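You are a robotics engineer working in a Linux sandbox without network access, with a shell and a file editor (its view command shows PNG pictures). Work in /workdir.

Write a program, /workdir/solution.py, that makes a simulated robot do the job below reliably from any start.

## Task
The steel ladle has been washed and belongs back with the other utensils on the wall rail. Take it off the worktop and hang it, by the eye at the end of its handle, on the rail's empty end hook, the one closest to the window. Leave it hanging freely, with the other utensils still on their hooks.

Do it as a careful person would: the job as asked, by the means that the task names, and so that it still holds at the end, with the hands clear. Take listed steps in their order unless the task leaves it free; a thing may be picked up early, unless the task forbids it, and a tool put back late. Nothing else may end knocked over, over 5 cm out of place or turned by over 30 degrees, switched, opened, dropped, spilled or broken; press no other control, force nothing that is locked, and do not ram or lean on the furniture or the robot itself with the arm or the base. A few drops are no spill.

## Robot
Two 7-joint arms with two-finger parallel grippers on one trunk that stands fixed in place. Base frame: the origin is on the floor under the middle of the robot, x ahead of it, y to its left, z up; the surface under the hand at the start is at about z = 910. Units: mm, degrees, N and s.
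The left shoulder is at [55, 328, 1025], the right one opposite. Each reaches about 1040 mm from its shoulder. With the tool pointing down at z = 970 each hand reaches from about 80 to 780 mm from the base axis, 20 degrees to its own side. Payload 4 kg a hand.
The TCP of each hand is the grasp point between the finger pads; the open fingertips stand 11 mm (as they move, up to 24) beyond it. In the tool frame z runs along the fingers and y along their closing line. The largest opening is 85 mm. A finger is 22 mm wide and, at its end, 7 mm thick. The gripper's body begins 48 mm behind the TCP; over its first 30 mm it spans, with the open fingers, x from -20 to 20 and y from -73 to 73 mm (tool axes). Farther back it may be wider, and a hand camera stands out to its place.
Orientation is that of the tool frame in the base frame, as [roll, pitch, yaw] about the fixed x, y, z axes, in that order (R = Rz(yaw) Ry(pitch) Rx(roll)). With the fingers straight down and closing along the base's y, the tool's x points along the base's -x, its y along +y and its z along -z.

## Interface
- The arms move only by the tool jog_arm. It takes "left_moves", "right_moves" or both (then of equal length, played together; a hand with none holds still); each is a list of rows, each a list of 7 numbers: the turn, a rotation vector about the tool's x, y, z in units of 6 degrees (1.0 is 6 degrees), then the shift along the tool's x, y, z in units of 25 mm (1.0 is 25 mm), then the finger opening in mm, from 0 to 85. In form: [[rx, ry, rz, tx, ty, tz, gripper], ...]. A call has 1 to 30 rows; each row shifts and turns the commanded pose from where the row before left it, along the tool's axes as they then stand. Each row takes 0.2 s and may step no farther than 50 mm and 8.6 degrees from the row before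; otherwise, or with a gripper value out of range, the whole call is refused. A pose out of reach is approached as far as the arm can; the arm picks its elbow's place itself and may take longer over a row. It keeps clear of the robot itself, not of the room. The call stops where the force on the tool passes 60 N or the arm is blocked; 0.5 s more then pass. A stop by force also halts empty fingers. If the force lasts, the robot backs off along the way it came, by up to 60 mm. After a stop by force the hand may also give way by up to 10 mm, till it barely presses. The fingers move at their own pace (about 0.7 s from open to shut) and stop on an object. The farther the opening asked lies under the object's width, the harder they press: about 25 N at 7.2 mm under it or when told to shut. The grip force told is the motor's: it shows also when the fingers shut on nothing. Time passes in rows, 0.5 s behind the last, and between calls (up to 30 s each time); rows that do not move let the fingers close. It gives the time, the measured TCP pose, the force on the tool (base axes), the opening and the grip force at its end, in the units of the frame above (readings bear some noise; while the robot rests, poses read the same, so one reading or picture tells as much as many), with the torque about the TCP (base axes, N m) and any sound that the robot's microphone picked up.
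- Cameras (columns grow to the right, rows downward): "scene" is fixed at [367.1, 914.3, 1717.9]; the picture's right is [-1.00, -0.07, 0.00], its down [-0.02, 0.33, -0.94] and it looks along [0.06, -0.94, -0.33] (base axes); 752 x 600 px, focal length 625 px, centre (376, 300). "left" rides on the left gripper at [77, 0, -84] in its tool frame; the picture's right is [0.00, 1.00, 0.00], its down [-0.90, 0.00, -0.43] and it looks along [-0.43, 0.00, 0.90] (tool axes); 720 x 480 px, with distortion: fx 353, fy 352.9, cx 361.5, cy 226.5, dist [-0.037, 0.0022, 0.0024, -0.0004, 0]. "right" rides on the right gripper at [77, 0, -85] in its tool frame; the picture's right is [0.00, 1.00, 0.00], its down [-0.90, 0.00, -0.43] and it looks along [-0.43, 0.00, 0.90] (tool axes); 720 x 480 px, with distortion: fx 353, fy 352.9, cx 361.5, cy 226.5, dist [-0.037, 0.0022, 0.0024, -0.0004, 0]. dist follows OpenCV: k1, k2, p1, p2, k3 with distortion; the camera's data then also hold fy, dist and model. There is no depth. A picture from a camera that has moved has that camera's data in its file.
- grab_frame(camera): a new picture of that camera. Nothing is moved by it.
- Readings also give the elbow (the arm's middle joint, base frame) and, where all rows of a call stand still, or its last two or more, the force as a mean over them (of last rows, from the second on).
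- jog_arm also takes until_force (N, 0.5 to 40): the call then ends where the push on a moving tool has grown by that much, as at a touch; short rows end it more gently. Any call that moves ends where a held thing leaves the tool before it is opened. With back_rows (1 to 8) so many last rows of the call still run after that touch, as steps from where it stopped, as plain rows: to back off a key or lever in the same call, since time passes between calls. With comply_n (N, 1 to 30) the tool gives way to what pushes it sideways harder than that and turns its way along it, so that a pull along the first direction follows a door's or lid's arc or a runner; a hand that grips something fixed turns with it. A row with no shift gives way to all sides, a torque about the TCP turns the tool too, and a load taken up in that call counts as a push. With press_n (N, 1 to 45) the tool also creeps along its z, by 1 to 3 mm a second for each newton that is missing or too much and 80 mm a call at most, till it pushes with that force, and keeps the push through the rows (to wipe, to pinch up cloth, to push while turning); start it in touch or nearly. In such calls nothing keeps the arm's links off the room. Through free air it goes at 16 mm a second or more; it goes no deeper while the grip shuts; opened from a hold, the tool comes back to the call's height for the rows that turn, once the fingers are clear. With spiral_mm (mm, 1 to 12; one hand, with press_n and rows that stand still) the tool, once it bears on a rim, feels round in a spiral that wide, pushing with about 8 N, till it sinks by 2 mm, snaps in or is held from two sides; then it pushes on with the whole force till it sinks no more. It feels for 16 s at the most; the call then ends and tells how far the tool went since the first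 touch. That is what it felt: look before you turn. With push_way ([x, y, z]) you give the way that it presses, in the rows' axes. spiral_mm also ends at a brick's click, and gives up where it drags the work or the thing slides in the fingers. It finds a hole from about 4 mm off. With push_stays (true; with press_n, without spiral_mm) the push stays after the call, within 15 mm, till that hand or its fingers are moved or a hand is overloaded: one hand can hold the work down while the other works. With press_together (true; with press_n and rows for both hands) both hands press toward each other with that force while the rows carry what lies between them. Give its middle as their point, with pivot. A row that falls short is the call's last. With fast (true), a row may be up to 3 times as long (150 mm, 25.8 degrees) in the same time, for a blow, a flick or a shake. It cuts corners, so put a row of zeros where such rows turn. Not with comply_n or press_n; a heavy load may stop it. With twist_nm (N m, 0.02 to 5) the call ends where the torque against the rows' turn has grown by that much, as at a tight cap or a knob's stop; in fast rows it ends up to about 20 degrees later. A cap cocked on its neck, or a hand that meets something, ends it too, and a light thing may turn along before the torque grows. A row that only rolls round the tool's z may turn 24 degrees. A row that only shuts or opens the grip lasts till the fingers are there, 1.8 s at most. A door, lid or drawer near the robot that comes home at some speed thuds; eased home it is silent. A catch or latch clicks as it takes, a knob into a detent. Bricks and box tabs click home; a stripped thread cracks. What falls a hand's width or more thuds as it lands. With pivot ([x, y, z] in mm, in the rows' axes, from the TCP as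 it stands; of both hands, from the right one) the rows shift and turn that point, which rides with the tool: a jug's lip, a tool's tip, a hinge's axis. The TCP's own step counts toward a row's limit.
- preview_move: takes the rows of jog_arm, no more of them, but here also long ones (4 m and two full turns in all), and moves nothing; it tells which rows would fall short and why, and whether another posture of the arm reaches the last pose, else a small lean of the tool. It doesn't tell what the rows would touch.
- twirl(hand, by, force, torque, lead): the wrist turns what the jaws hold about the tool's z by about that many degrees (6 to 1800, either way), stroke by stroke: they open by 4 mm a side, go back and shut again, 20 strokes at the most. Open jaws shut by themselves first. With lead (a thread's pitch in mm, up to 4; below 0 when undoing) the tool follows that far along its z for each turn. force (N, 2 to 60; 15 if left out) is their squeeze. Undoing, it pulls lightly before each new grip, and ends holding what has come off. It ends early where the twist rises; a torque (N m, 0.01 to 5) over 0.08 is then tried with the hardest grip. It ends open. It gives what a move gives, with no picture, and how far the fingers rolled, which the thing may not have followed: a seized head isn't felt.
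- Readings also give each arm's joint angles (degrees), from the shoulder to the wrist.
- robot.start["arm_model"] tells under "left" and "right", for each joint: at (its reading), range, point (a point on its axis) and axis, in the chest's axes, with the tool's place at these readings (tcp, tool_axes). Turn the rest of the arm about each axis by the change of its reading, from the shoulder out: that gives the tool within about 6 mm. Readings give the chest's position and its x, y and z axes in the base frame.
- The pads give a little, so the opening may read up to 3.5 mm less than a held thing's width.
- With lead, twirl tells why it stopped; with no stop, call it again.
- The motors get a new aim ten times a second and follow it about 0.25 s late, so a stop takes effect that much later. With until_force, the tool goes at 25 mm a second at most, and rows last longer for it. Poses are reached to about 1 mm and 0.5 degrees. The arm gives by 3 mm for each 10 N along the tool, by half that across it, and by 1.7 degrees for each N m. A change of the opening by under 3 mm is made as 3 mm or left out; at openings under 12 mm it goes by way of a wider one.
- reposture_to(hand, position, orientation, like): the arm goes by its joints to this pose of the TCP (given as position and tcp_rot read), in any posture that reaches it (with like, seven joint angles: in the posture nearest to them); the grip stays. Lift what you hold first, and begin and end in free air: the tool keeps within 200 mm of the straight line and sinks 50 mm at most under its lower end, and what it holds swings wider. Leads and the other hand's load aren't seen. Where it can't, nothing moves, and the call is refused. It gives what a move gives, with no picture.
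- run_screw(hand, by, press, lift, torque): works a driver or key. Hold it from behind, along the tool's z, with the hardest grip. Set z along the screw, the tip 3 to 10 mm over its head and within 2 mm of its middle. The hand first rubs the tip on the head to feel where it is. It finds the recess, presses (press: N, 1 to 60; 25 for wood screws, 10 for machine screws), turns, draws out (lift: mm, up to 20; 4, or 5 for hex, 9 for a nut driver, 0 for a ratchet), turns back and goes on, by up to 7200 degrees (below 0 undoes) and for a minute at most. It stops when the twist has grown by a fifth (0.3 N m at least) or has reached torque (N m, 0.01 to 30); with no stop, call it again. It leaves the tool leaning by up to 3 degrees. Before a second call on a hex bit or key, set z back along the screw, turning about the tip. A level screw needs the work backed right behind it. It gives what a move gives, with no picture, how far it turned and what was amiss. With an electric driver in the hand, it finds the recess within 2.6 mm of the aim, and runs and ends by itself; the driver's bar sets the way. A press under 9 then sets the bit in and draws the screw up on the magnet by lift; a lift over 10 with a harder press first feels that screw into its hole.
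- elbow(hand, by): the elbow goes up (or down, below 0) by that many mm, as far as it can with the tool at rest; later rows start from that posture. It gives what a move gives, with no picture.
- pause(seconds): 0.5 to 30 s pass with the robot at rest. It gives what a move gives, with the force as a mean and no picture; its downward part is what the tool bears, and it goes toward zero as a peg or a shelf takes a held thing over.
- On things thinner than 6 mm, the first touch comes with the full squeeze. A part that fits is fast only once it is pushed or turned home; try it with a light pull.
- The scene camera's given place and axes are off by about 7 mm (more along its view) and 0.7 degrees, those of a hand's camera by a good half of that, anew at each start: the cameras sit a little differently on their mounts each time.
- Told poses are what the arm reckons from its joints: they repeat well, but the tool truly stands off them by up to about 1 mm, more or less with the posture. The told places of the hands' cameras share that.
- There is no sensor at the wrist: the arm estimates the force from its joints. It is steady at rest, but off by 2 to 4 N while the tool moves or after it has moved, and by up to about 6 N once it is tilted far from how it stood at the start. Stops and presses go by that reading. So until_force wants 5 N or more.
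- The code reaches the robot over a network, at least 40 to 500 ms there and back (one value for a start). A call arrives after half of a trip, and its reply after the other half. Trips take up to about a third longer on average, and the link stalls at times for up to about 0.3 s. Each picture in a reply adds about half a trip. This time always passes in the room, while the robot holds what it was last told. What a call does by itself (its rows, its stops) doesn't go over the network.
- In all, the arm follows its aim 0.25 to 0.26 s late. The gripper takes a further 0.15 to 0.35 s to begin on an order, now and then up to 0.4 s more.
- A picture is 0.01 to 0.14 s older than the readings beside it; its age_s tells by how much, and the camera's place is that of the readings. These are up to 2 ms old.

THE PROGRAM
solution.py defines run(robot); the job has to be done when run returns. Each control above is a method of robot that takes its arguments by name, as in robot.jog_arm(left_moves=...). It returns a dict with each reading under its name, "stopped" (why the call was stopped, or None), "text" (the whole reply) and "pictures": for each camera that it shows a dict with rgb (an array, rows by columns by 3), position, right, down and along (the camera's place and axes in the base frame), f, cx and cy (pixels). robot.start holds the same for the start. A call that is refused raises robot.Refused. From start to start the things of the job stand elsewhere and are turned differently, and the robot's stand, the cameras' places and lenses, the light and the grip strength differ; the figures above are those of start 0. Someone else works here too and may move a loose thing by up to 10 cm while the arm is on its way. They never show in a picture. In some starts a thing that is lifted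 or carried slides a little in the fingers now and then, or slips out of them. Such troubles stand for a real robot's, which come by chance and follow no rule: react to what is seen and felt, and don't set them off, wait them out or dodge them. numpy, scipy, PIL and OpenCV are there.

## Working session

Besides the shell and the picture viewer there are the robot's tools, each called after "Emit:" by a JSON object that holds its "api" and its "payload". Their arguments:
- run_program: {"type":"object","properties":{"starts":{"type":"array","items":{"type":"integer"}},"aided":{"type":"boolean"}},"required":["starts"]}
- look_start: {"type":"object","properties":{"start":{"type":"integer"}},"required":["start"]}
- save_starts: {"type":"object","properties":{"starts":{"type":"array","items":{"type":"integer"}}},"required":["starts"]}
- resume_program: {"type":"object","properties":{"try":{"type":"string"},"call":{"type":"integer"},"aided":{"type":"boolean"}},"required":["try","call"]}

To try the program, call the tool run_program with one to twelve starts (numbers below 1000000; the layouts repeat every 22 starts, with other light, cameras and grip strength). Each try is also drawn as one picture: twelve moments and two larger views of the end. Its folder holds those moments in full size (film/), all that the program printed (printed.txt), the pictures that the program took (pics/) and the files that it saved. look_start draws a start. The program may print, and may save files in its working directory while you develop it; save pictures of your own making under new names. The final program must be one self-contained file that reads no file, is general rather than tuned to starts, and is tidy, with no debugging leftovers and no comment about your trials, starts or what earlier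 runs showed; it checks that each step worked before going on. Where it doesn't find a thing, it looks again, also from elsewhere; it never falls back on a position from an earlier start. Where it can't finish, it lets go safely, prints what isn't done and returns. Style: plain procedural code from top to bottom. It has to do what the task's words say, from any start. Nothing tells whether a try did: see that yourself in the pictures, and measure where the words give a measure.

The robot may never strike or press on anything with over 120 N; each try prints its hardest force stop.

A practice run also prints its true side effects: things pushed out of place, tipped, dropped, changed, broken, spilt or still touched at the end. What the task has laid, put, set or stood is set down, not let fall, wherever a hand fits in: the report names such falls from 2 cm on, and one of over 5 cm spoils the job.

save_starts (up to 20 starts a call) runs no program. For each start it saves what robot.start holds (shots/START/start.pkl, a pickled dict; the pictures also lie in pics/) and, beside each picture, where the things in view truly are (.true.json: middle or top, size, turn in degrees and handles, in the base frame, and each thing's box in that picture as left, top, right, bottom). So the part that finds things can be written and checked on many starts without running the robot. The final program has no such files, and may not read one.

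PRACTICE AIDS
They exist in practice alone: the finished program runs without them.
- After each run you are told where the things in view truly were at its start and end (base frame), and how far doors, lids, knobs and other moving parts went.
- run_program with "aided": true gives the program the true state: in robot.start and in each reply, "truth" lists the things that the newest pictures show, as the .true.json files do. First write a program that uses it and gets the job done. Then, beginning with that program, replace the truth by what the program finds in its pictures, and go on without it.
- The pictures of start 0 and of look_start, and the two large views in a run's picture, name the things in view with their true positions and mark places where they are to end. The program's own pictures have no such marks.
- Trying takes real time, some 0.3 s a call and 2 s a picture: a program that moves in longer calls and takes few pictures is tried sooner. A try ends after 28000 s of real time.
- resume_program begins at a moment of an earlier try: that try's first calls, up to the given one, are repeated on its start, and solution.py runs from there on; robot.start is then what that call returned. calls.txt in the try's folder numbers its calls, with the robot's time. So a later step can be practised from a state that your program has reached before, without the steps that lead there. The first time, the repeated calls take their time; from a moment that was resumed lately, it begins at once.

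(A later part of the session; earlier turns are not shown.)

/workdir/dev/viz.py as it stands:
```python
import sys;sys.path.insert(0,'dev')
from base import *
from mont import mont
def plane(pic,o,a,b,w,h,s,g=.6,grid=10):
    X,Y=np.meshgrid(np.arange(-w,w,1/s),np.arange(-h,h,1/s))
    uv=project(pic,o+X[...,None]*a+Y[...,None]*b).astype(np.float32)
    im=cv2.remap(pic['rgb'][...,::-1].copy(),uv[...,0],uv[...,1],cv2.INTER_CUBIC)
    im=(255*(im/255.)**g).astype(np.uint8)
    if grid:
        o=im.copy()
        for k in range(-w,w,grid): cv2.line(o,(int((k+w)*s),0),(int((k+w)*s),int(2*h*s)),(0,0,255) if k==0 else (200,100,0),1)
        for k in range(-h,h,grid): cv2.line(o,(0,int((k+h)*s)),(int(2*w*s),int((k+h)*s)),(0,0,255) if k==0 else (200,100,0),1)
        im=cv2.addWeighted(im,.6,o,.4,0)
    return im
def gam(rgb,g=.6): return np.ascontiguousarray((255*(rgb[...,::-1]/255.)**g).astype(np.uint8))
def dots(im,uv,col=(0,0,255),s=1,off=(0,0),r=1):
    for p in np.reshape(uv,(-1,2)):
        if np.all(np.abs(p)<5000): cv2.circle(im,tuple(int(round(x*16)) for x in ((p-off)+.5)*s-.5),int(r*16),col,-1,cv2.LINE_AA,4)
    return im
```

```bash
cd /workdir && wc main.py && cat main.py
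```

```text
  789  5065 37375 main.py
"""Hang the ladle on the wall rail's end hook.

The eye is the curled end of the flat handle, so the handle has to meet the wall edge on. The left
hand pinches the handle's edges from above and stands the ladle up, the right hand takes it over by
its faces and lowers the eye onto the hook. Things are found by fitting their outlines to the edges
in the hand cameras' pictures. Units: mm, degrees, N; base frame unless said otherwise.
"""
import cv2
import numpy as np
from scipy.spatial.transform import Rotation

X, Y, Z = np.eye(3)
WORKTOP = 910.0
OPEN = 85.0

# The ladle's frame: x along the handle from the eye to the bowl, y across it, z to the bowl's side.
# The handle from the tip of its curl on: x, y, z, half width, half thickness.
HANDLE = np.array([
    [20.5, 0, -22.6, 4.8, 0.8], [16.9, 0, -21.9, 7.3, 0.9], [11.0, 0, -20.7, 9.0, 1.0],
    [5.2, 0, -19.1, 9.9, 1.0], [1.7, 0, -17.2, 10.0, 1.1], [0.1, 0, -13.4, 10.0, 1.2],
    [0.8, 0, -9.2, 10.0, 1.3], [3.0, 0, -4.4, 10.0, 1.4], [5.4, 0, -1.3, 10.0, 1.5],
    [8.9, 0, 0.1, 9.9, 1.5], [30, 0, 0, 9.4, 1.5], [70, 0, 0, 8.2, 1.3], [110, 0, 0, 6.8, 1.2],
    [150, 0, 0, 5.6, 1.2], [190, 0, 0.2, 5.2, 1.1], [225, 0, 2.7, 5.4, 1.0], [258, 0, 5.2, 6.3, 1.0]])
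RIM_CENTRE = np.array([260.0, 0, 46.6])
RIM_RADIUS = 41.4
BOWL_AXIS = np.array([0.9976, 0, -0.069])
EYE = np.array([1.5, 0, -14.2])           # where the inside of the curl rests on a hook
UPRIGHT = np.column_stack([-Z, -X, Y])    # its axes at the hook, with the bowl toward the window
HANG_LEAN = 12.0                          # of the handle, with the weight right under the eye
PICK_AT = 172.0                           # along the handle
TAKE_AT = 80.0
TAKE_TILT = 24.0                          # the right hand points upward, to reach the rail

# A hook's frame: the base's axes, at the middle of the wire in the bottom of its U.
HOOK = np.array([
    [-14.7, 0, 18.8], [-14.7, 0, 8.5], [-14.0, 0, 5.2], [-12.2, 0, 2.5], [-9.5, 0, 0.6], [-6.2, 0, 0],
    [6.2, 0, 0], [9.5, 0, 0.6], [12.2, 0, 2.5], [14.0, 0, 5.2], [14.7, 0, 8.5], [14.7, 0, 46]])
WIRE_RADIUS = 1.6
HOOK_SPACING = 100.0
RAIL_END = np.array([22.0, 50.0, 54.5])
RAIL_RADIUS = 5.4

CAMERA_AT = np.array([77.0, 0, -84.5])    # in the tool's frame
CAMERA_TILT = 25.5
# The part of a hand camera's picture that the open gripper may cover.
GRIPPER_AREA = np.array([[0, 350], [70, 350], [150, 285], [185, 262], [262, 262], [266, 350], [230, 435],
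                         [490, 435], [454, 350], [458, 262], [535, 262], [570, 285], [650, 350],
                         [720, 350], [720, 480], [0, 480]], np.int32)


# ---------------------------------------------------------------- geometry

def unit(v):
    return v / (np.linalg.norm(v, axis=-1, keepdims=True) + 1e-12)


def turn(axis, degrees):
    """Rotation matrix, or a stack of them for an array of angles."""
    return Rotation.from_rotvec(np.radians(degrees)[..., None] * axis).as_matrix()


def heading(v):
    return float(np.degrees(np.arctan2(v[1], v[0])))


def angles_of(R):
    """Roll, pitch and yaw; also right where the pitch is 90 degrees."""
    yaw = heading(R[:, 0])
    rest = turn(Z, -yaw) @ R
    return [heading([rest[1, 1], -rest[1, 2]]), heading([rest[0, 0], -rest[2, 0]]), yaw]


def pointing(yaw, pitch):
    """Tool axes with the fingers at this heading and slope, and the camera on the upper or far side."""
    return turn(Z, yaw) @ turn(Y, -pitch) @ np.column_stack([Z, -Y, X])


def along_path(path, lengths):
    """The rows of a polyline at these arc lengths, and its directions there."""
    arc = np.r_[0, np.cumsum(np.linalg.norm(np.diff(path[:, :3], axis=0), axis=1))]
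    here, before, after = (np.column_stack([np.interp(lengths + d, arc, column) for column in path.T])
                           for d in (0, -1, 1))
    return here, unit((after - before)[:, :3])


def on_handle(x):
    return np.array([x, 0, 0])


# ---------------------------------------------------------------- arms

def arm_model(start, hand):
    model = start["arm_model"][hand]
    origin, axes = np.array(start["chest position"]), np.array(start["chest axes"]).T
    return {"at": np.array(model["at"]), "range": np.array(model["range"]),
            "point": np.array(model["point"]) @ axes.T + origin, "axis": unit(np.array(model["axis"]) @ axes.T),
            "tcp": axes @ model["tcp"] + origin,
            "axes": Rotation.from_matrix(axes @ np.array(model["tool_axes"]).T).as_matrix()}


def forward(arm, joints):
    """The tool's place and axes, and each joint's point and axis."""
    turns = Rotation.from_rotvec(np.radians(joints - arm["at"])[:, None] * arm["axis"]).as_matrix()
    R, shift, points, axes = np.eye(3), np.zeros(3), [], []
    for point, axis, step in zip(arm["point"], arm["axis"], turns):
        points.append(R @ point + shift)
        axes.append(R @ axis)
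        R = R @ step
        shift = points[-1] - R @ point
    return R @ arm["tcp"] + shift, R @ arm["axes"], np.array(points), np.array(axes)


def solve(arm, joints, place, R, ease):
    """Joint angles for a tool pose, from these on, or None. With ease, elbow up and clear of the limits."""
    low, high = arm["range"].T + [[4], [-4]]
    for i in range(50):
        p, axes, points, hinges = forward(arm, joints)
        error = np.r_[(place - p) / 300, Rotation.from_matrix(R @ axes.T).as_rotvec()]
        J = np.vstack([np.cross(hinges, p - points).T / 300, hinges.T])
        inverse = J.T @ np.linalg.inv(J @ J.T + 1e-3 * np.eye(6))
        wish = -0.3 * strain(arm, joints) ** 9 - np.radians(joints) * [0, 0, 0.3, 0, 0.05, 0, 0]
        step = inverse @ error + (ease and i < 40) * (wish - inverse @ J @ wish)
        joints = np.clip(joints + np.degrees(step) * min(1, 0.4 / (np.abs(step).max() + 1e-9)), low, high)
    return joints if np.linalg.norm(error) < 2e-3 and points[3, 2] > WORKTOP + 200 else None


def strain(arm, joints):
    """Each joint's place in its range, from -1 to 1."""
    low, high = arm["range"].T
    return (2 * joints - low - high) / (high - low - 8)


def posture_for(arm, place, R):
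    """The most relaxed joint angles for a tool pose; None if it is out of reach."""
    base = heading(place - 310 * R[:, 2] - arm["point"][1]) * np.sign(arm["axis"][0, 2])
    wrists = [(60, 0), (60, -130), (60, 130)] if R[2, 2] < -0.4 else [(-40, 0)]
    found = [solve(arm, np.array([base, 20, 0, 90, 0, bend, roll]), place, R, True) for bend, roll in wrists]
    return min((joints for joints in found if joints is not None), default=None,
               key=lambda joints: np.sum(strain(arm, joints) ** 4) + abs(joints[2]) / 60)


def tool(rig, hand):
    now = rig["now"]
    return (np.array(now[hand + "_position"], float),
            Rotation.from_euler("xyz", now[hand + "_tcp_rot"], degrees=True).as_matrix())


def opening(rig, hand):
    return rig["now"][hand + "_gripper_width"]


def is_at(rig, hand, place, R):
    p, axes = tool(rig, hand)
    return np.linalg.norm(p - place) < 4 and Rotation.from_matrix(axes.T @ R).magnitude() < np.radians(2)


def jog(rig, hand, place, R=None, step=25.0, **limits):
    """Move the tool in a straight line. True if it arrived without a stop."""
    p, axes = tool(rig, hand)
    R = axes if R is None else R
    swing = Rotation.from_matrix(axes.T @ R).as_rotvec(degrees=True)
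    count = int(max(np.linalg.norm(place - p) / step, np.linalg.norm(swing) / 6)) + 1
    rows = []
    for _ in range(count):
        rows.append(np.r_[swing / 6 / count, axes.T @ (place - p) / 25 / count, rig["grip"][hand]].tolist())
        axes = axes @ Rotation.from_rotvec(swing / count, degrees=True).as_matrix()
    for first in range(0, count, 30):
        rig["now"] = rig["robot"].jog_arm(**{hand + "_moves": rows[first:first + 30]}, **limits)
        if rig["now"]["stopped"]:
            return False
    return is_at(rig, hand, place, R)


def shift(rig, hand, by, **options):
    return jog(rig, hand, tool(rig, hand)[0] + by, **options)


def set_grip(rig, hand, width):
    rig["grip"][hand] = float(width)
    rig["now"] = rig["robot"].jog_arm(**{hand + "_moves": [[0, 0, 0, 0, 0, 0, float(width)]] * 3})


def travel(rig, hand, place, R):
    """Take the tool through free air by the arm's joints, in stages that keep it near the straight line."""
    arm = rig["arms"][hand]
    goal = posture_for(arm, place, R)
    if goal is None:
        return False
    begin, first_place = np.array(rig["now"][hand + "_joint angles"]), tool(rig, hand)[0]
    share = 1 / (int(np.abs((goal - begin) / [60, 60, 60, 60, 60, 50, 90]).max()) + 1)
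    done, stride = 0.0, share
    while done < 0.999:
        part = min(done + stride, 1.0)
        joints = begin + (goal - begin) * part
        straight = solve(arm, joints, first_place + (place - first_place) * part, forward(arm, joints)[1], False)
        if straight is not None and np.abs(straight - joints).max() < 35:
            joints = straight
        p, axes = (place, R) if part > 0.999 else forward(arm, joints)[:2]
        try:
            rig["now"] = rig["robot"].reposture_to(hand=hand, position=p.tolist(), orientation=angles_of(axes),
                                                   like=joints.tolist())
        except rig["robot"].Refused:
            if stride > share / 3:
                stride /= 2
                continue
            jog(rig, hand, p, axes)
        if rig["now"]["stopped"]:
            return False
        done, stride = part, share
    return is_at(rig, hand, place, R) or jog(rig, hand, place, R)


# ---------------------------------------------------------------- pictures

def edge_map(rgb):
    """Sharp edges as (cos, sin) of twice their direction, of length 0 to 1. Soft gleams drop out."""
    grey = np.log(rgb.astype(np.float32).mean(axis=2) + 20)
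    fine, coarse = ((cv2.Sobel(g, cv2.CV_32F, 1, 0) + 1j * cv2.Sobel(g, cv2.CV_32F, 0, 1)) / 8
                    for g in (cv2.GaussianBlur(grey, (0, 0), blur) for blur in (0.8, 3.0)))
    sharp = np.maximum(np.abs(fine) - np.abs(coarse), 0)
    noise = max(3 * np.median(np.abs(fine)), 0.012)
    edges = sharp / (sharp + noise) * (fine / (np.abs(fine) + 1e-9)) ** 2
    return np.dstack([edges.real, edges.imag]).astype(np.float32)


def as_view(picture, tool_pose):
    view = {key: np.array(picture[key], float) for key in ("position", "right", "down", "along")}
    edges = edge_map(picture["rgb"])
    view.update(rgb=picture["rgb"], tool=tool_pose, dist=np.array(picture.get("dist", np.zeros(5)), float),
                focal=np.array([picture["f"], picture.get("fy", picture["f"])]),
                centre=np.array([picture["cx"], picture["cy"]]), free=np.ones(edges.shape[:2], np.float32),
                edges={blur: cv2.GaussianBlur(edges, (0, 0), blur) * (1 + blur / 2) if blur else edges
                       for blur in (0, 1, 2, 4)})
    return view


def look(rig, hand):
    return as_view(rig["robot"].grab_frame(camera=hand)["pictures"][hand], tool(rig, hand))


def corrected(view, mount):
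    """The view with its camera where it truly sits, and with the open gripper masked out."""
    roll = turn(view["along"], mount[3])
    return dict(view, position=view["position"] + view["tool"][1] @ mount[:3], right=roll @ view["right"],
                down=roll @ view["down"], free=cv2.fillPoly(view["free"].copy(), [GRIPPER_AREA], 0))


def project(view, points):
    d = points - view["position"]
    depth = np.maximum(d @ view["along"], 1)
    x, y = d @ view["right"] / depth, d @ view["down"] / depth
    k1, k2, p1, p2, k3 = view["dist"]
    r = np.minimum(x * x + y * y, 3)
    scale = 1 + r * (k1 + r * (k2 + r * k3))
    return np.stack([x * scale + 2 * p1 * x * y + p2 * (r + 2 * x * x),
                     y * scale + p1 * (r + 2 * y * y) + 2 * p2 * x * y], -1) * view["focal"] + view["centre"]


def on_level(view, pixels, height):
    """Where the rays through these pixels meet a level plane."""
    flat = cv2.undistortPoints(((pixels - view["centre"]) / view["focal"])[:, None], np.eye(3), view["dist"])[:, 0]
    rays = flat[:, :1] * view["right"] + flat[:, 1:] * view["down"] + view["along"]
    return view["position"] + rays * (height - view["position"][2]) / np.minimum(rays[:, 2:], -1e-3)


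def edge_support(view, points, directions, blur):
    """For (candidates, points, 3) of an outline: how well an edge runs along each, and if it is in view."""
    pixels = project(view, points)
    run = project(view, points + directions) - pixels
    pixels = np.clip(pixels, -10, 2000).astype(np.float32)
    edge = cv2.remap(view["edges"][blur], pixels, None, cv2.INTER_LINEAR)
    seen = cv2.remap(view["free"], pixels, None, cv2.INTER_NEAREST)
    a, b = run[..., 0], run[..., 1]
    return seen * (edge[..., 0] * (b * b - a * a) - edge[..., 1] * 2 * a * b) / (a * a + b * b + 1e-6), seen


def rod_outline(camera, centres, directions, wide, thick):
    """Both outlines of a rod whose section has the half axes wide and thick."""
    outward = np.cross(directions, centres - camera)
    a, b = ((outward * axis).sum(-1, keepdims=True) for axis in (wide, thick))
    side = (a * wide + b * thick) / np.sqrt(a * a + b * b + 1e-9)
    return (np.concatenate([centres + side, centres - side], -2),
            np.concatenate([np.broadcast_to(directions, side.shape)] * 2, -2))


def grid(*axes):
    return np.stack(np.meshgrid(*axes, indexing="ij"), -1).reshape(-1, len(axes)).astype(float)


def best_fit(score, candidates, spread, tries=3, blur=2):
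    """Maximise score(rows of parameters, blur): pick the best distinct candidates and climb from each."""
    values = np.concatenate([score(candidates[i:i + 2000], blur) for i in range(0, len(candidates), 2000)])
    random = np.random.default_rng(0)
    results = []
    for _ in range(min(tries, len(candidates))):
        x = candidates[np.argmax(values)]
        values[np.all(np.abs(candidates - x) <= 2 * np.array(spread), axis=1)] = -np.inf
        root = np.diag(np.array(spread, float))
        for level in (blur, 2, 2, 1, 1, 1, 1, 0, 0, 0, 0, 0):
            cloud = x + random.standard_normal((200, len(x))) @ root.T
            top = cloud[np.argsort(-score(cloud, level))[:20]]
            x = top.mean(axis=0)
            root = np.linalg.cholesky(0.75 * np.cov(top.T) + 0.25 * root @ root.T + 1e-9 * np.eye(len(x)))
        results.append((x, float(score(x[None], 0)[0])))
    return max(results, key=lambda result: result[1])


def mount_error(views):
    """How a hand's camera sits off its told place (shift in tool axes, roll), from the open fingertips."""
    lines = (([10.5, 1, 9.7], [10.5, 5.5, 9.7], 8), ([6, 0, 11], [-6, 0, 11], 10),
             ([-11, 0, 6], [-11, 0, -20], 14), ([11, 7, 6], [11, 7, -2], 6))
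    finger = np.vstack([np.linspace(a, b, count) for a, b, count in lines]) + Y * (OPEN / 2 + 0.1)
    runs = np.vstack([np.tile(unit(np.subtract(b, a)), (count, 1)) for a, b, count in lines])
    points, runs = (np.vstack([rows, rows * [1, -1, 1]]) for rows in (finger, runs))
< truncated lines 317-456 >
        return None, 0.0
    pixels = lines.reshape(-1, 2, 2).astype(float)
    ends = on_level(view, pixels.reshape(-1, 2), WORKTOP + 15)[:, :2].reshape(-1, 2, 2)
    middles, spans = ends.mean(axis=1), ends[:, 1] - ends[:, 0]
    column, row = pixels.mean(axis=1).astype(int).clip(0, np.array(grey.shape[::-1]) - 1).T
    length = np.linalg.norm(spans, axis=1) * view["free"][row, column] * (np.linalg.norm(middles, axis=1) < 850)
    for k in np.argsort(-length)[:25]:
        run = unit(spans[k])
        rows = grid(np.arange(-130, 131, 7), [-7, 0, 7], heading(run) + np.array([0, 180]), np.arange(-90, 91, 30), [0])
        rows[:, :2] = middles[k] + rows[:, :1] * run + rows[:, 1:2] * [-run[1], run[0]]
        candidates.append(rows)
    return best_fit(lambda rows, blur: lying_score([view], rows, blur), np.vstack(candidates),
                    [5, 5, 2, 15, 0.7], tries=12, blur=4)


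def same_place(lie, other):
    return np.linalg.norm(lie[:2] - other[:2]) < 20 and abs((lie[2] - other[2] + 180) % 360 - 180) < 10


def survey(rig, spot, aside=0.0):
    """Look down at this spot of the worktop with the left hand, and search for the ladle."""
    target = np.array([spot[0], spot[1], WORKTOP])
    yaw = heading(target - rig["arms"]["left"]["point"][1])
    for pitch in (-72, -60, -48):
        R = pointing(yaw, pitch)
        camera = target - R @ turn(Y, 10 - CAMERA_TILT) @ Z * 380 + R[:, 1] * aside
        if travel(rig, "left", camera - R @ CAMERA_AT, R):
            return search_ladle(corrected(look(rig, "left"), rig["mount"]["left"]))
    return None, 0.0


def find_ladle(rig):
    """The lying ladle's pose, once it is plain to see or two views agree on it; else None."""
    for spot in [rig["last seen"], [370, -60], [370, -240], [350, 160], [540, -150], [540, 150], [260, -100]]:
        lie, quality = (None, 0.0) if spot is None else survey(rig, spot)
        for aside in (45, -45, 0):
            if quality > 0.42:
                return lie
            if quality < 0.24:
                break
            earlier = lie
            lie, quality = survey(rig, earlier, aside)
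            if quality > 0.3 and same_place(lie, earlier):
                return lie
    return None


def fit_held(views, origin, axes, at, give, lengths, with_bowl=False):
    """Fit a ladle near a known pose. It may shift and turn, in its own axes, about a spot of the handle.

    give holds how far it may be expected to stray in each of these six ways."""
    def pose(rows):
        turned = axes @ Rotation.from_rotvec(rows[:, 3:], degrees=True).as_matrix()
        return origin + (on_handle(at) + rows[:, :3]) @ axes.T - turned @ on_handle(at), turned

    def score(rows, blur):
        return ladle_score(views, *pose(rows), blur, lengths, with_bowl) - 0.01 * ((rows / give) ** 2).sum(axis=1)

    candidates = np.random.default_rng(0).standard_normal((8000, 6)) * give
    row, quality = best_fit(score, candidates, np.minimum(give, 2.0), tries=5)
    origins, turned = pose(row[None])
    return origins[0], turned[0], quality


# ---------------------------------------------------------------- handling the ladle

def hold(rig, hand, origin, axes):
    """Note where the ladle sits in this hand."""
    p, R = tool(rig, hand)
    rig["held"][hand] = (R.T @ (origin - p), R.T @ axes)


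def held_pose(rig, hand):
    (p, R), (origin, axes) = tool(rig, hand), rig["held"][hand]
    return p + R @ origin, R @ axes


def park(rig, hand):
    place, R = {"left": ([380, 330, 1200], pointing(0, -75)), "right": ([560, -450, 1480], pointing(0, 10))}[hand]
    if not is_at(rig, hand, np.array(place), R):
        travel(rig, hand, np.array(place), R)


def over(lie):
    """The tool's pose over the middle of a lying ladle's handle, with the camera toward the eye."""
    return np.r_[lie[:2], WORKTOP + 125], pointing(lie[2] + 180, -90)


def at_neck(lie, lean):
    """The spot of the handle to pinch, and tool axes that lean about the handle as a roll does."""
    origins, axes = lying_pose(lie[None])
    return origins[0] + axes[0] @ on_handle(PICK_AT), turn(turn(Z, lie[2]) @ X, lean) @ over(lie)[1]


def tip_gap(rig, hand):
    """How far the lower fingertip is over the worktop, at narrow openings."""
    p, R = tool(rig, hand)
    return p[2] + 23 * R[2, 2] - (opening(rig, hand) / 2 + 7) * abs(R[2, 1]) - WORKTOP


def pinch(rig, hand, lie, lean):
    """Close the fingers on the neck of the lying ladle's handle. If that fails, draw back."""
    neck, R = at_neck(lie, lean)
    rig["grip"][hand] = 28.0
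    if not travel(rig, hand, neck - 110 * R[:, 2], R):
        return False
    set_grip(rig, hand, 28)
    # The fingertips feel for the worktop. A touch higher up means that they have landed on something.
    down = jog(rig, hand, neck - 33 * R[:, 2], step=5, until_force=8)
    if down and not jog(rig, hand, neck - 7 * R[:, 2], step=1.2, until_force=6):
        down = tip_gap(rig, hand) < 4
        shift(rig, hand, -2.5 * R[:, 2])
    if down:
        set_grip(rig, hand, 0)
    if down and 1.5 < opening(rig, hand) < 17:
        hold(rig, hand, *(stack[0] for stack in lying_pose(lie[None])))
        return True
    release(rig, hand, 28)
    return False


def release(rig, hand, width):
    """Open the fingers by the worktop and draw them back."""
    set_grip(rig, hand, width)
    rig["held"][hand] = None
    shift(rig, hand, -45 * tool(rig, hand)[1][:, 2], step=8)
    rig["grip"][hand] = OPEN
    shift(rig, hand, Z * 70)


def pick_up(rig, lie):
    """Lift the ladle by its handle's edges with the left hand. True if that is done.

    A ladle that lies on its side is only rolled face up, and one beyond the left hand's reach is only
    lifted by the right hand, to be laid nearer."""
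    rig["last seen"] = lie
    hand = "right" if posture_for(rig["arms"]["left"], *over(lie)) is None else "left"
    if hand == "right":
        park(rig, "left")
    if not travel(rig, hand, *over(lie)):
        return False
    lie, quality = search_ladle(corrected(look(rig, hand), rig["mount"][hand]), lie)
    if quality < 0.22 or not same_place(lie, rig["last seen"]):
        return False
    roll = lie[3] if abs(lie[3]) > 17 else 0.0
    leaning = [at_neck(lie, roll * share) for share in (0.5, -0.5)]
    rolling = 0 < abs(roll) < 70 and all(posture_for(rig["arms"][hand], neck - back * R[:, 2], R) is not None
                                         for neck, R in leaning for back in (10, 110))
    if not pinch(rig, hand, lie, rolling * roll / 2):
        return False
    if rolling and opening(rig, hand) > 8:
        (neck, R), (_, rolled) = leaning
        jog(rig, hand, neck + rolled @ R.T @ (tool(rig, hand)[0] - neck) + Z, rolled, step=3, until_force=10)
        release(rig, hand, 24)
        return False
    shift(rig, hand, Z * 110, step=15)
    if opening(rig, hand) < 8:
        # The handle has turned its faces to the pads.
        roll = np.copysign(90, lie[3]) + rolling * roll / 2
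    origin, axes = held_pose(rig, hand)
    hold(rig, hand, origin, axes @ turn(X, roll - lie[3]))
    return hand == "left" and roll == 0


def lay_down(rig, hand):
    """Put what the hand holds on the middle of the worktop, as nearly face up as the grip allows."""
    origin, axes = rig["held"][hand]
    inward = -1 if hand == "left" else 1
    poses = [turn(Z, yaw) @ turn(Y, 4) @ turn(X, roll) @ axes.T
             for roll in sorted(np.arange(-180.0, 180, 5), key=abs) for yaw in (180, 0)]
    spot = np.array([425, 60, WORKTOP + 130])
    for R in poses:
        place = spot - R @ (origin + axes @ on_handle(150))
        if R[2, 2] < -0.48 and R[1, 2] * inward > -0.3 and posture_for(rig["arms"][hand], place, R) is not None:
            break
    if not (travel(rig, hand, place, R) or travel(rig, hand, place, R)):
        return
    if opening(rig, hand) > 1.5:
        jog(rig, hand, place - Z * 100, step=5, until_force=8)
        for _ in range(3):
            if not jog(rig, hand, place - Z * 130, step=1.2, until_force=6) and tip_gap(rig, hand) < 5:
                break
        shift(rig, hand, Z * (2.5 + 6 * abs(R[2, 1])))
        rig["last seen"] = spot
    release(rig, hand, opening(rig, hand) + 14)


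def clear_hands(rig):
    """Lay down what is still held, and get the right hand out of the way."""
    if rig["held"]["right"]:
        lay_down(rig, "right")
    park(rig, "right")
    if rig["held"]["left"]:
        lay_down(rig, "left")
    for hand in ("left", "right"):
        if opening(rig, hand) < OPEN - 5 and not rig["held"][hand]:
            set_grip(rig, hand, OPEN)


def see_in_right(rig, give, other_views=()):
    """Measure where the ladle sits in the right hand. False if its eye isn't to be seen there."""
    views = [corrected(look(rig, "right"), rig["mount"]["right"]), *other_views]
    origin, axes, quality = fit_held(views, *held_pose(rig, "right"), TAKE_AT, give, np.arange(1, 80, 2.0))
    seen = quality > 0.25 and 1.5 < opening(rig, "right") < 7
    if seen:
        hold(rig, "right", origin, axes)
    return seen


def hand_over(rig):
    """Stand the ladle up in the left hand and pass it to the right one. True if that has it."""
    for place, pitch in (([430, 50, 1130], -90), ([570, 35, 1220], 0)):
        if not travel(rig, "left", np.array(place), pointing(-42, pitch)) or opening(rig, "left") < 8:
            return False
    origin, axes = held_pose(rig, "left")
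    views = []
    for yaw in (68, 48):
        R = pointing(yaw, TAKE_TILT)
        if travel(rig, "right", origin + axes @ on_handle(TAKE_AT) - 115 * R[:, 2], R):
            views.append(corrected(look(rig, "right"), rig["mount"]["right"]))
    if not views:
        return False
    lengths = np.r_[np.arange(2, 40, 3.0), np.arange(42, 170, 6)]
    origin, axes, quality = fit_held(views, origin, axes, PICK_AT, np.array([10, 1, 3, 5, 12, 1.0]), lengths)
    if quality < 0.25:
        return False
    hold(rig, "left", origin, axes)
    R = axes @ UPRIGHT.T @ pointing(0, TAKE_TILT)
    place = origin + axes @ on_handle(TAKE_AT) - 5 * R[:, 2]
    rig["grip"]["right"] = 45.0
    taken = jog(rig, "right", place - 50 * R[:, 2], R) and jog(rig, "right", place, step=5, until_force=8)
    if taken:
        set_grip(rig, "right", 0)
        hold(rig, "right", origin, axes)
        taken = see_in_right(rig, np.array([6, 2, 1.5, 2, 2, 3.0]))
    if not taken:
        rig["held"]["right"] = None
        set_grip(rig, "right", 45)
        shift(rig, "right", -100 * R[:, 2])
        return False
    set_grip(rig, "left", 50)
    rig["held"]["left"] = None
    away = -tool(rig, "left")[1][:, 2]
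    shift(rig, "left", away * 50)
    rig["grip"]["left"] = OPEN
    shift(rig, "left", away * 30 + Z * 140)
    face_view = corrected(look(rig, "left"), rig["mount"]["left"])
    taken = see_in_right(rig, np.array([8, 4, 1.5, 2, 2, 4.0]), [face_view])
    park(rig, "left")
    return taken


def eye_at(rig, place):
    """The right tool's pose that has the ladle's eye at this place, leaning as it hangs and a bit forward."""
    origin, axes = rig["held"]["right"]
    R = turn(Y, 4) @ turn(X, -HANG_LEAN) @ UPRIGHT @ axes.T
    return place - R @ (origin + axes @ EYE), R


def eye_place(rig):
    origin, axes = held_pose(rig, "right")
    return origin + axes @ EYE


def hang(rig, hook):
    """Lower the eye over the hook's tip into its U and let go. True if it was left resting there."""
    rest = hook + Z * (WIRE_RADIUS + 0.5)
    entry = rest + Z * 28
    on_the_way = np.array([620, -260, 1380]), pointing(15, TAKE_TILT)
    if not (travel(rig, "right", *on_the_way) and travel(rig, "right", *eye_at(rig, entry - X * 70))):
        return False
    # The U is hardly longer than the eye is wide. So the eye goes on till the hook's shank stops it
    # or swivels it between the pads, and comes down along the shank.
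    for beyond in (13, 19, 25):
        if not see_in_right(rig, np.array([8, 0.7, 0.7, 0.7, 0.7, 1.0])):
            break
        origin, axes = rig["held"]["right"]
        if -origin @ axes[:, 0] < 56:
            break  # The fingers have slid too near the eye to pass under the hook.
        jog(rig, "right", *eye_at(rig, entry - X * 45))
        if jog(rig, "right", *eye_at(rig, entry - X * 10), step=3, until_force=6):
            jog(rig, "right", *eye_at(rig, entry + X * beyond), step=1.5, until_force=6)
            print("   push", np.round(eye_place(rig) - rest, 1), rig["now"]["stopped"] is not None)
            look(rig, "right")
            shift(rig, "right", -X * 1.5)
            below = tool(rig, "right")[0] + np.r_[-1.5, (rest - eye_place(rig))[1:] - [0, 10]]
            resting = not any([jog(rig, "right", below, step=1.2, until_force=5) for _ in range(2)])
            print("   eye", np.round(eye_place(rig) - rest, 1))
            look(rig, "right")
            if resting and -7 < (eye_place(rig) - rest)[2] < 9:
                set_grip(rig, "right", 50)
                rig["held"]["right"] = None
                shift(rig, "right", -X * 70, step=10)
                return True
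            shift(rig, "right", Z * (entry - eye_place(rig))[2], step=5)
        jog(rig, "right", *eye_at(rig, entry - X * 70), step=10)
    travel(rig, "right", *on_the_way)
    return False


def is_hanging(rig, hook):
    """Look from near and from afar whether the ladle hangs with its eye in the hook's U."""
    set_grip(rig, "right", OPEN)
    views = []
    for offset in ([-110, 0, -110], [-210, 70, -150]):
        if travel(rig, "right", hook + offset, pointing(0, TAKE_TILT)):
            views.append(corrected(look(rig, "right"), rig["mount"]["right"]))
    if not views:
        return False
    rest, axes = hook + Z * WIRE_RADIUS, turn(X, -HANG_LEAN) @ UPRIGHT
    lengths = np.r_[np.arange(2, 40, 3.0), np.arange(42, 280, 8)]
    origin, axes, quality = fit_held(views, rest - axes @ EYE, axes, 0, np.array([3, 3, 3, 6, 3, 3.0]), lengths)
    return quality > 0.22 and np.linalg.norm(origin + axes @ EYE - rest) < 10


def run(robot):
    hands = ("left", "right")
    rig = {"robot": robot, "now": robot.start, "grip": dict.fromkeys(hands, OPEN), "held": dict.fromkeys(hands),
           "arms": {hand: arm_model(robot.start, hand) for hand in hands}, "mount": {}, "last seen": None}
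    first = {hand: as_view(robot.start["pictures"][hand], tool(rig, hand)) for hand in hands}
    rig["mount"]["left"] = mount_error([first["left"]])
    hook = find_hook(rig, first["right"])
    park(rig, "right")
    if hook is None:
        print("Not done: the end hook wasn't found, so the ladle was left where it lay.")
        return
    for _ in range(8):
        lie = find_ladle(rig)
        if lie is None:
            break
        if pick_up(rig, lie) and hand_over(rig) and hang(rig, hook) and is_hanging(rig, hook):
            print("Done: the ladle hangs on the end hook.")
            return
        clear_hands(rig)
    print("Not done: the ladle doesn't hang on the end hook.")
```

```bash
cd /workdir && cat dev/wrap.py && cat dev/t11.py && cat dev/ld.py && cat dev/t5.py && ls runs | tail -30
```

```text
import pickle as _pk, time as _tm, builtins as _bi
import warnings as _w;_w.simplefilter('ignore')
_F=open('trace.txt','w')
def _pr(*a): _bi.print(*a,file=_F,flush=True)
LOG=[]
class _Spy:
    def __init__(s,r): s.r=r;s.start=r.start;s.Refused=r.Refused;s.truth=None;s.n=0;s.note(r.start)
    def note(s,out):
        for t in out.get('truth',[]):
            if t['name']=='ladle': s.truth={k:t[k] for k in('centre','yaw','tilt')}
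    def __getattr__(s,name):
        def call(**kw):
            s.n+=1
            try: out=getattr(s.r,name)(**kw)
            except s.Refused as e:
                _pr('   REFUSED',name,kw.get('hand'),np.round(kw.get('like',[0])),e);raise
            s.note(out)
            if name=='grab_frame':
                h=kw['camera'];p=dict(out['pictures'][h]);p['rgb']=cv2.imencode('.png',p['rgb'])[1]
                LOG.append(dict(hand=h,pic=p,now={k:v for k,v in s.now.items() if k not in('pictures','truth')},truth=s.truth,n=s.n,held=dict(_RIG[0]['held']) if _RIG else None,mount=dict(_RIG[0]['mount']) if _RIG else None))
                _pr(f'   #{s.n} pic {len(LOG)-1} {h}',s.truth)
            elif name!='preview_move':
                s.now=out;h=kw.get('hand') or ('left' if 'left_moves' in kw else 'right')
                extra=[l for l in out['text'].split('\n') if not l.startswith(('left_','right_','clock','chest','left joints','right joints'))]
                _pr(f"   #{s.n} {out['clock']} {name[:3]} {h[0]}",np.round(out[h+'_position'],1).tolist(),np.round(out[h+'_joint angles']).astype(int).tolist(),'w',out[h+'_gripper_width'],'F',out[h+'_force'],*[e[:130] for e in extra])
            return out
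        return call
def _spy(name):
    f=globals()[name]
    def g(*a,**k):
        t=_tm.time();r=f(*a,**k)
        def sh(x):
            if isinstance(x,tuple): return [sh(y) for y in x]
            if isinstance(x,np.ndarray) and x.shape==(3,3): return np.round(Rotation.from_matrix(x).as_euler('xyz',degrees=True),1).tolist()
            if isinstance(x,(np.ndarray,float)): return np.round(x,2).tolist()
            return x
        _pr('  ',name,sh(r),f'{_tm.time()-t:.1f}s');return r
    globals()[name]=g
for _n in('mount_error','search_hook','refine_hook','search_ladle','refine_ladle','fit_held','see_in_right','pinch','pick_up','find_ladle','hand_over','hang','is_hanging','lay_down'):
    if _n in globals(): _spy(_n)
_RIG=[]
_look=look
def look(rig,hand):
    _RIG[:]=[rig];return _look(rig,hand)
_run=run
def print(*a): _pr(*a);_bi.print(*a)
def run(robot):
    try: _run(_Spy(robot))
    finally: _pk.dump(LOG,open('log.pkl','wb'))
from ld import *
rng=np.random.default_rng(0)
for R in list(Rotation.random(200).as_matrix())+[pointing(-42,0),pointing(30,-90),pointing(0,1e-9),pointing(100,180)]:
    assert np.allclose(Rotation.from_euler('xyz',angles_of(R),degrees=True).as_matrix(),R,atol=1e-7)
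st=pickle.load(open('shots/0/start.pkl','rb'))
# dry run of travel: follow the joint pieces
class Fake:
    class Refused(Exception):pass
    def reposture_to(s,hand,position,orientation,like):
        q0=np.array(rig['now'][hand+'_joint angles']);q=np.array(like)
        s.P+=[forward(rig['arms'][hand],q0+(q-q0)*t)[0] for t in np.linspace(0,1,11)];s.Q.append(np.round(q).astype(int).tolist())
        return dict(rig['now'],**{hand+'_joint angles':like,hand+'_position':position,hand+'_tcp_rot':orientation,'stopped':None})
f=Fake()
rig={'robot':f,'now':st,'arms':{h:arm_model(st,h) for h in('left','right')},'grip':{}}
def T(h,p,R):
    f.P=[];f.Q=[];t=time.time();ok=travel(rig,h,np.array(p,float),R)
    P=np.array(f.P) if f.P else np.zeros((1,3));print(h,np.round(p),ok,P.min(0).round(),P.max(0).round(),f.Q,round(time.time()-t,2))
T('right',[570,-430,1480],pointing(0,24));T('right',[560,-450,1480],pointing(0,10))
T('left',[330,-10,1185],pointing(-50,-72));T('left',*over(np.array([329,-74,2,0,0])));T('left',[430,50,1130],pointing(-42,-90));T('left',[570,35,1220],pointing(-42,0))
T('right',[530,-65,1275],pointing(68,24));T('right',[500,-45,1275],pointing(48,24))
T('left',[510,88,1360],pointing(-42,0));T('left',[380,330,1200],pointing(0,-75))
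T('right',[620,-260,1380],pointing(15,24))
for H in([792,-430],[892,-430],[892,-480]):T('right',[H[0]+10,H[1],1505],turn(Y,4)@turn(X,-12)@pointing(0,24))
T('right',[620,-260,1380],pointing(15,24))
for hand,axes in(('right',(UPRIGHT.T@pointing(0,24)).T),('left',np.diag([-1,1,-1.])),('left',np.diag([-1,1,-1.])@turn(X,90)),('left',np.diag([-1,1,-1.])@turn(X,-90)),('right',np.diag([-1,1,-1.])@turn(X,90)),('right',np.diag([-1,1,-1.])@turn(X,-90)),('right',np.diag([-1,1,-1.])),('left',np.diag([-1,1,-1.])@turn(X,50))):
    origin=np.array([0,0,12])-axes@on_handle(80 if abs(axes[0,0])<.99 else 172)
    inward = -1 if hand == "left" else 1
    poses = [(roll,yaw,turn(Z, yaw) @ turn(Y, 4) @ turn(X, roll) @ axes.T) for roll in sorted(np.arange(-180.0, 180, 5), key=abs) for yaw in (180, 0)]
    spot = np.array([425, 60, WORKTOP + 130])
    for roll,yaw,R in poses:
        place = spot - R @ (origin + axes @ on_handle(150))
        if R[2, 2] < -0.48 and R[1, 2] * inward > -0.3 and posture_for(rig["arms"][hand], place, R) is not None: break
    print('lay',roll,yaw,R[:,2].round(2),np.round(posture_for(rig['arms'][hand],place-Z*120,R)));T(hand,place,R)
    T(hand,*(([560,-450,1480],pointing(0,10)) if hand=='right' else ([380,330,1200],pointing(0,-75))))
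import sys;sys.path.insert(0,'dev');sys.path.insert(0,'.')
import pickle,numpy as np,cv2,time
from main import *
from viz import gam,dots,plane
from mont import mont
def load(run):
    L=pickle.load(open(f'runs/{run}/log.pkl','rb'))
    for e in L:
        e['pic']['rgb']=cv2.imdecode(e['pic']['rgb'],1)
    return L
def view(e):
    return as_view(e['pic'],tool({'now':e['now']},e['hand']))
def outline(v,origin,axes,lengths=np.r_[np.arange(0,40,2),np.arange(42,290,5)],bowl=True):
    section,runs=along_path(HANDLE,lengths)
    wide,thick=section[:,3:4]*Y,np.cross(runs,Y)*section[:,4:5]
    cam=((v['position']-origin)@axes)[None,None]
    p,_=rod_outline(cam,section[:,:3],runs,wide,thick);p=p[0]
    if bowl:
        a=np.linspace(0,2*np.pi,48,endpoint=False)[:,None]
        p=np.vstack([p,RIM_CENTRE+RIM_RADIUS*(np.cos(a)*Y+np.sin(a)*np.cross(BOWL_AXIS,Y))])
    return project(v,origin+p@axes.T)
from ld import *
run=sys.argv[1];idx=[int(i) for i in sys.argv[2].split(',')];crop=len(sys.argv)>3
L=load(run);ims=[]
for i in idx:
    e=L[i];v=corrected(view(e),e['mount'][e['hand']]);im=gam(v['rgb'])
    hs=[(h,x) for h,x in e['held'].items() if x]
    s=1;off=np.zeros(2)
    if crop:
        s=3;off=np.array([330,30]);im=cv2.resize(im[30:270,330:490],None,fx=s,fy=s,interpolation=cv2.INTER_CUBIC)
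    if hs:
        h,(o,a)=hs[-1];p,R=tool({'now':e['now']},h)
        dots(im,outline(v,p+R@o,R@a),s=s,off=off)
    ims.append(im)
mont(ims,4 if crop else 2,'pics/a.png',labels=idx)
003_start3
004_start16
005_start16
006_start5
007_start5
008_start1
009_start13
009_start16
009_start6
009_start7
010_start16
010_start5
011_start16
011_start7
012_start0
012_start1
012_start10
012_start12
012_start15
012_start18
012_start19
012_start2
012_start20
012_start4
012_start8
012_start9
```

```bash
cd /workdir && sed -n 314,460p main.py
```

```text
    points, runs = (np.vstack([rows, rows * [1, -1, 1]]) for rows in (finger, runs))

    def score(errors, blur):
        seen_as = (points - errors[:, None, :3] - CAMERA_AT) @ turn(turn(Y, -CAMERA_TILT) @ Z, errors[:, 3])
        return np.mean([edge_support(view, view["tool"][0] + (seen_as + CAMERA_AT) @ view["tool"][1].T,
                                     runs @ view["tool"][1].T, blur)[0].mean(axis=1) for view in views], axis=0)

    sideways = np.arange(-12, 13, 1.2)
    error, quality = best_fit(score, grid(sideways, sideways, np.arange(-18, 19, 2), [0]), [1.2, 1.2, 2.5, 0.6])
    return error if quality > 0.3 else np.zeros(4)


# ---------------------------------------------------------------- finding the hook

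def hook_score(views, rows, blur, with_neighbours):
    """Rows are places of the end hook. The rail has to begin beside it and not run on beyond."""
    wire, wire_runs = along_path(HOOK, np.arange(1, 85, 3.0))
    across = np.tile(Y * WIRE_RADIUS, (len(wire), 1))
    parts = [(wire, wire_runs, across, np.cross(wire_runs, across), 1.0)]
    rail = [(np.arange(5, 150, 15), 0.5)]
    if with_neighbours:
        rail = [(np.arange(5, 300, 20), 1.0), (np.arange(-8, -60, -8), -1.0)]
        for k in (1, 2):
            parts.append((wire[18:] - Y * HOOK_SPACING * k, Z, Y * WIRE_RADIUS, X * WIRE_RADIUS, 0.7))
    parts += [(RAIL_END - np.outer(lengths, Y), Y, X * RAIL_RADIUS, Z * RAIL_RADIUS, weight)
              for lengths, weight in rail]
    total = count = 0
    for view in views:
        for centres, runs, wide, thick, weight in parts:
            outline = rod_outline(view["position"], centres + rows[:, None], runs, wide, thick)
            total = total + weight * edge_support(view, *outline, blur)[0].sum(axis=1)
            count += max(weight, 0) * 2 * len(centres)
    return total / count


def search_hook(views):
    """The end hook anywhere in the first view, at any distance within the arm's reach."""
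    def score(rows, blur):
        return hook_score(views, rows, blur, True)

    camera = views[0]["position"]
    rows = grid(np.arange(220, 600, 30), np.arange(-0.75, 0.45, 0.016), np.arange(-0.25, 0.45, 0.025))
    places = camera + rows[:, :1] * np.column_stack([np.ones(len(rows)), rows[:, 1:]])
    return best_fit(score, places, [10, 5, 5], tries=6, blur=4)


def refine_hook(views, guess):
    def score(rows, blur):
        return hook_score(views, rows, blur, False)

    near = np.arange(-6, 7, 1.5)
    return best_fit(score, guess + grid(np.arange(-15, 16, 3), near, near), [2, 1, 1])


def find_hook(rig, first_view):
    """Look at the wall beside the window with the right hand. The end hook's place, or None."""
    facing = pointing(0, TAKE_TILT)
    for aside, up in ((0, 0), (90, -60), (-90, 60)):
        views = []
        for place in ([570, -430, 1480], [570, -350, 1520], [570, -510, 1450]):
            if travel(rig, "right", np.add(place, [0, aside, up]), facing):
                views.append(look(rig, "right"))
        if len(views) < 2:
            continue
        mount = rig["mount"]["right"] = mount_error(views + [first_view])
        rough, quality = search_hook([corrected(view, mount) for view in views])
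        if quality < 0.2:
            continue
        views = []
        for offset in ([-75, -70, -55], [-75, 0, -75], [-70, 85, -50]):
            if travel(rig, "right", rough + offset, facing):
                views.append(corrected(look(rig, "right"), mount))
        shift(rig, "right", -X * 40)
        if len(views) >= 2:
            hook, quality = refine_hook(views, rough)
            if quality > 0.25:
                return hook
    return None


# ---------------------------------------------------------------- finding the ladle

def ladle_score(views, origins, axes, blur, lengths, with_bowl):
    """Edge support of the outline over these arc lengths of the handle, and maybe of the bowl as well."""
    section, runs = along_path(HANDLE, lengths)
    wide, thick = section[:, 3:4] * Y, np.cross(runs, Y) * section[:, 4:5]
    angles = np.linspace(0, 2 * np.pi, 32, endpoint=False)[:, None]
    spokes = np.cos(angles) * Y + np.sin(angles) * np.cross(BOWL_AXIS, Y)
    rim = np.broadcast_to(RIM_CENTRE + RIM_RADIUS * spokes, (len(origins), 32, 3))
    rim_runs = np.broadcast_to(np.cross(BOWL_AXIS, spokes), rim.shape)
    fan = np.linspace(-1.25, 1.25, 16)[:, None]
    total = count = 0
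    for view in views:
        camera = (view["position"] - origins)[:, None] @ axes
        points, directions = rod_outline(camera, section[:, :3], runs, wide, thick)
        if with_bowl:
            # The bowl's bottom is a disc of radius 17, rounded off by 21.
            sight = unit(RIM_CENTRE + 19 * BOWL_AXIS - camera)
            side = unit(np.cross(sight, BOWL_AXIS))
            outward = np.cos(fan) * np.cross(side, sight) + np.sin(fan) * side
            radial = unit(outward - (outward @ BOWL_AXIS)[..., None] * BOWL_AXIS)
            points = np.concatenate([points, rim, RIM_CENTRE + 19 * BOWL_AXIS + 17 * radial + 21 * outward], 1)
            directions = np.concatenate([directions, rim_runs, np.cross(sight, outward)], 1)
        back = axes.transpose(0, 2, 1)
        support, seen = edge_support(view, origins[:, None] + points @ back, directions @ back, blur)
        total, count = total + support, count + seen
    # Handle and bowl both have to show, or any straight edge would do.
    cuts = [2 * len(lengths)] if with_bowl else []
    means = [part.mean(axis=1) / np.maximum(seen.mean(axis=1), 0.7 * np.sqrt(len(views)))
             for part, seen in zip(np.split(total, cuts, axis=1), np.split(count, cuts, axis=1))]
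    return (np.mean(means, axis=0) + np.min(means, axis=0)) / 2


def lying_pose(rows):
    """Rows: x, y of the handle's middle, yaw, roll, and how far the eye's end dips below its rest."""
    roll = np.radians(rows[:, 3:4])
    curl = HANDLE[:10]
    lowest = ((curl[:, 2] - RIM_CENTRE[2]) * np.cos(roll) - curl[:, 3] * np.abs(np.sin(roll))).min(axis=1) - 1
    height = 42 + 2.5 * np.cos(roll[:, 0]) ** 2
    pitch = np.degrees(np.arcsin((-lowest - height) / 240)) - rows[:, 4]
    axes = turn(Z, rows[:, 2]) @ turn(Y, pitch) @ turn(X, rows[:, 3])
    middle = axes @ on_handle(150)
    return np.column_stack([rows[:, :2] - middle[:, :2], WORKTOP + height - (axes @ RIM_CENTRE)[:, 2]]), axes


def lying_score(views, rows, blur):
    """As ladle_score, less for an edge that runs on past the eye, and nothing outside the arms' range."""
    origins, axes = lying_pose(rows)
    score = ladle_score(views, origins, axes, blur, np.r_[8, 16, 22, 27, 32, np.arange(42, 290, 10)], True)
    beyond = origins[:, None] + grid(np.arange(-60, -10, 10), [-9, 9], [0]) @ axes.transpose(0, 2, 1)
    onward = np.mean([edge_support(view, beyond, axes[:, None, :, 0], blur)[0].mean(axis=1) for view in views], 0)
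    inside = (rows[:, 0] > 160) & (rows[:, 0] < 680) & (np.abs(rows[:, 1] + 20) < 400)
    return inside * (score - 0.4 * np.maximum(onward, 0)) - 0.002 * rows[:, 4] ** 2 - 0.02 * (rows[:, 3] / 90) ** 2


def search_ladle(view, expected=None):
    """Try every long straight edge on the worktop as the handle. The best lying pose and its score."""
    candidates = [] if expected is None else [expected + grid([-5, 0, 5], [-5, 0, 5], [-2, 0, 2], [-15, 0, 15], [0])]
    grey = cv2.createCLAHE(3.0, (6, 4)).apply(cv2.cvtColor(view["rgb"], cv2.COLOR_RGB2GRAY))
    lines = cv2.createLineSegmentDetector().detect(grey)[0]
    if lines is None:
        return None, 0.0
    pixels = lines.reshape(-1, 2, 2).astype(float)
    ends = on_level(view, pixels.reshape(-1, 2), WORKTOP + 15)[:, :2].reshape(-1, 2, 2)
    middles, spans = ends.mean(axis=1), ends[:, 1] - ends[:, 0]
    column, row = pixels.mean(axis=1).astype(int).clip(0, np.array(grey.shape[::-1]) - 1).T
    length = np.linalg.norm(spans, axis=1) * view["free"][row, column] * (np.linalg.norm(middles, axis=1) < 850)
```

```bash
cd /workdir && python3 - <<'E'
s=open('main.py').read()
s=s.replace("for place, pitch in (([430, 50, 1130], -90), ([570, 35, 1220], 0)):","for place, pitch in (([430, 50, 1130], -90), ([510, 45, 1200], -50), ([570, 35, 1220], 0)):")
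open('main.py','w').write(s)
E
cat main.py dev/wrap.py > solution.py
```

```text
(no output)
```

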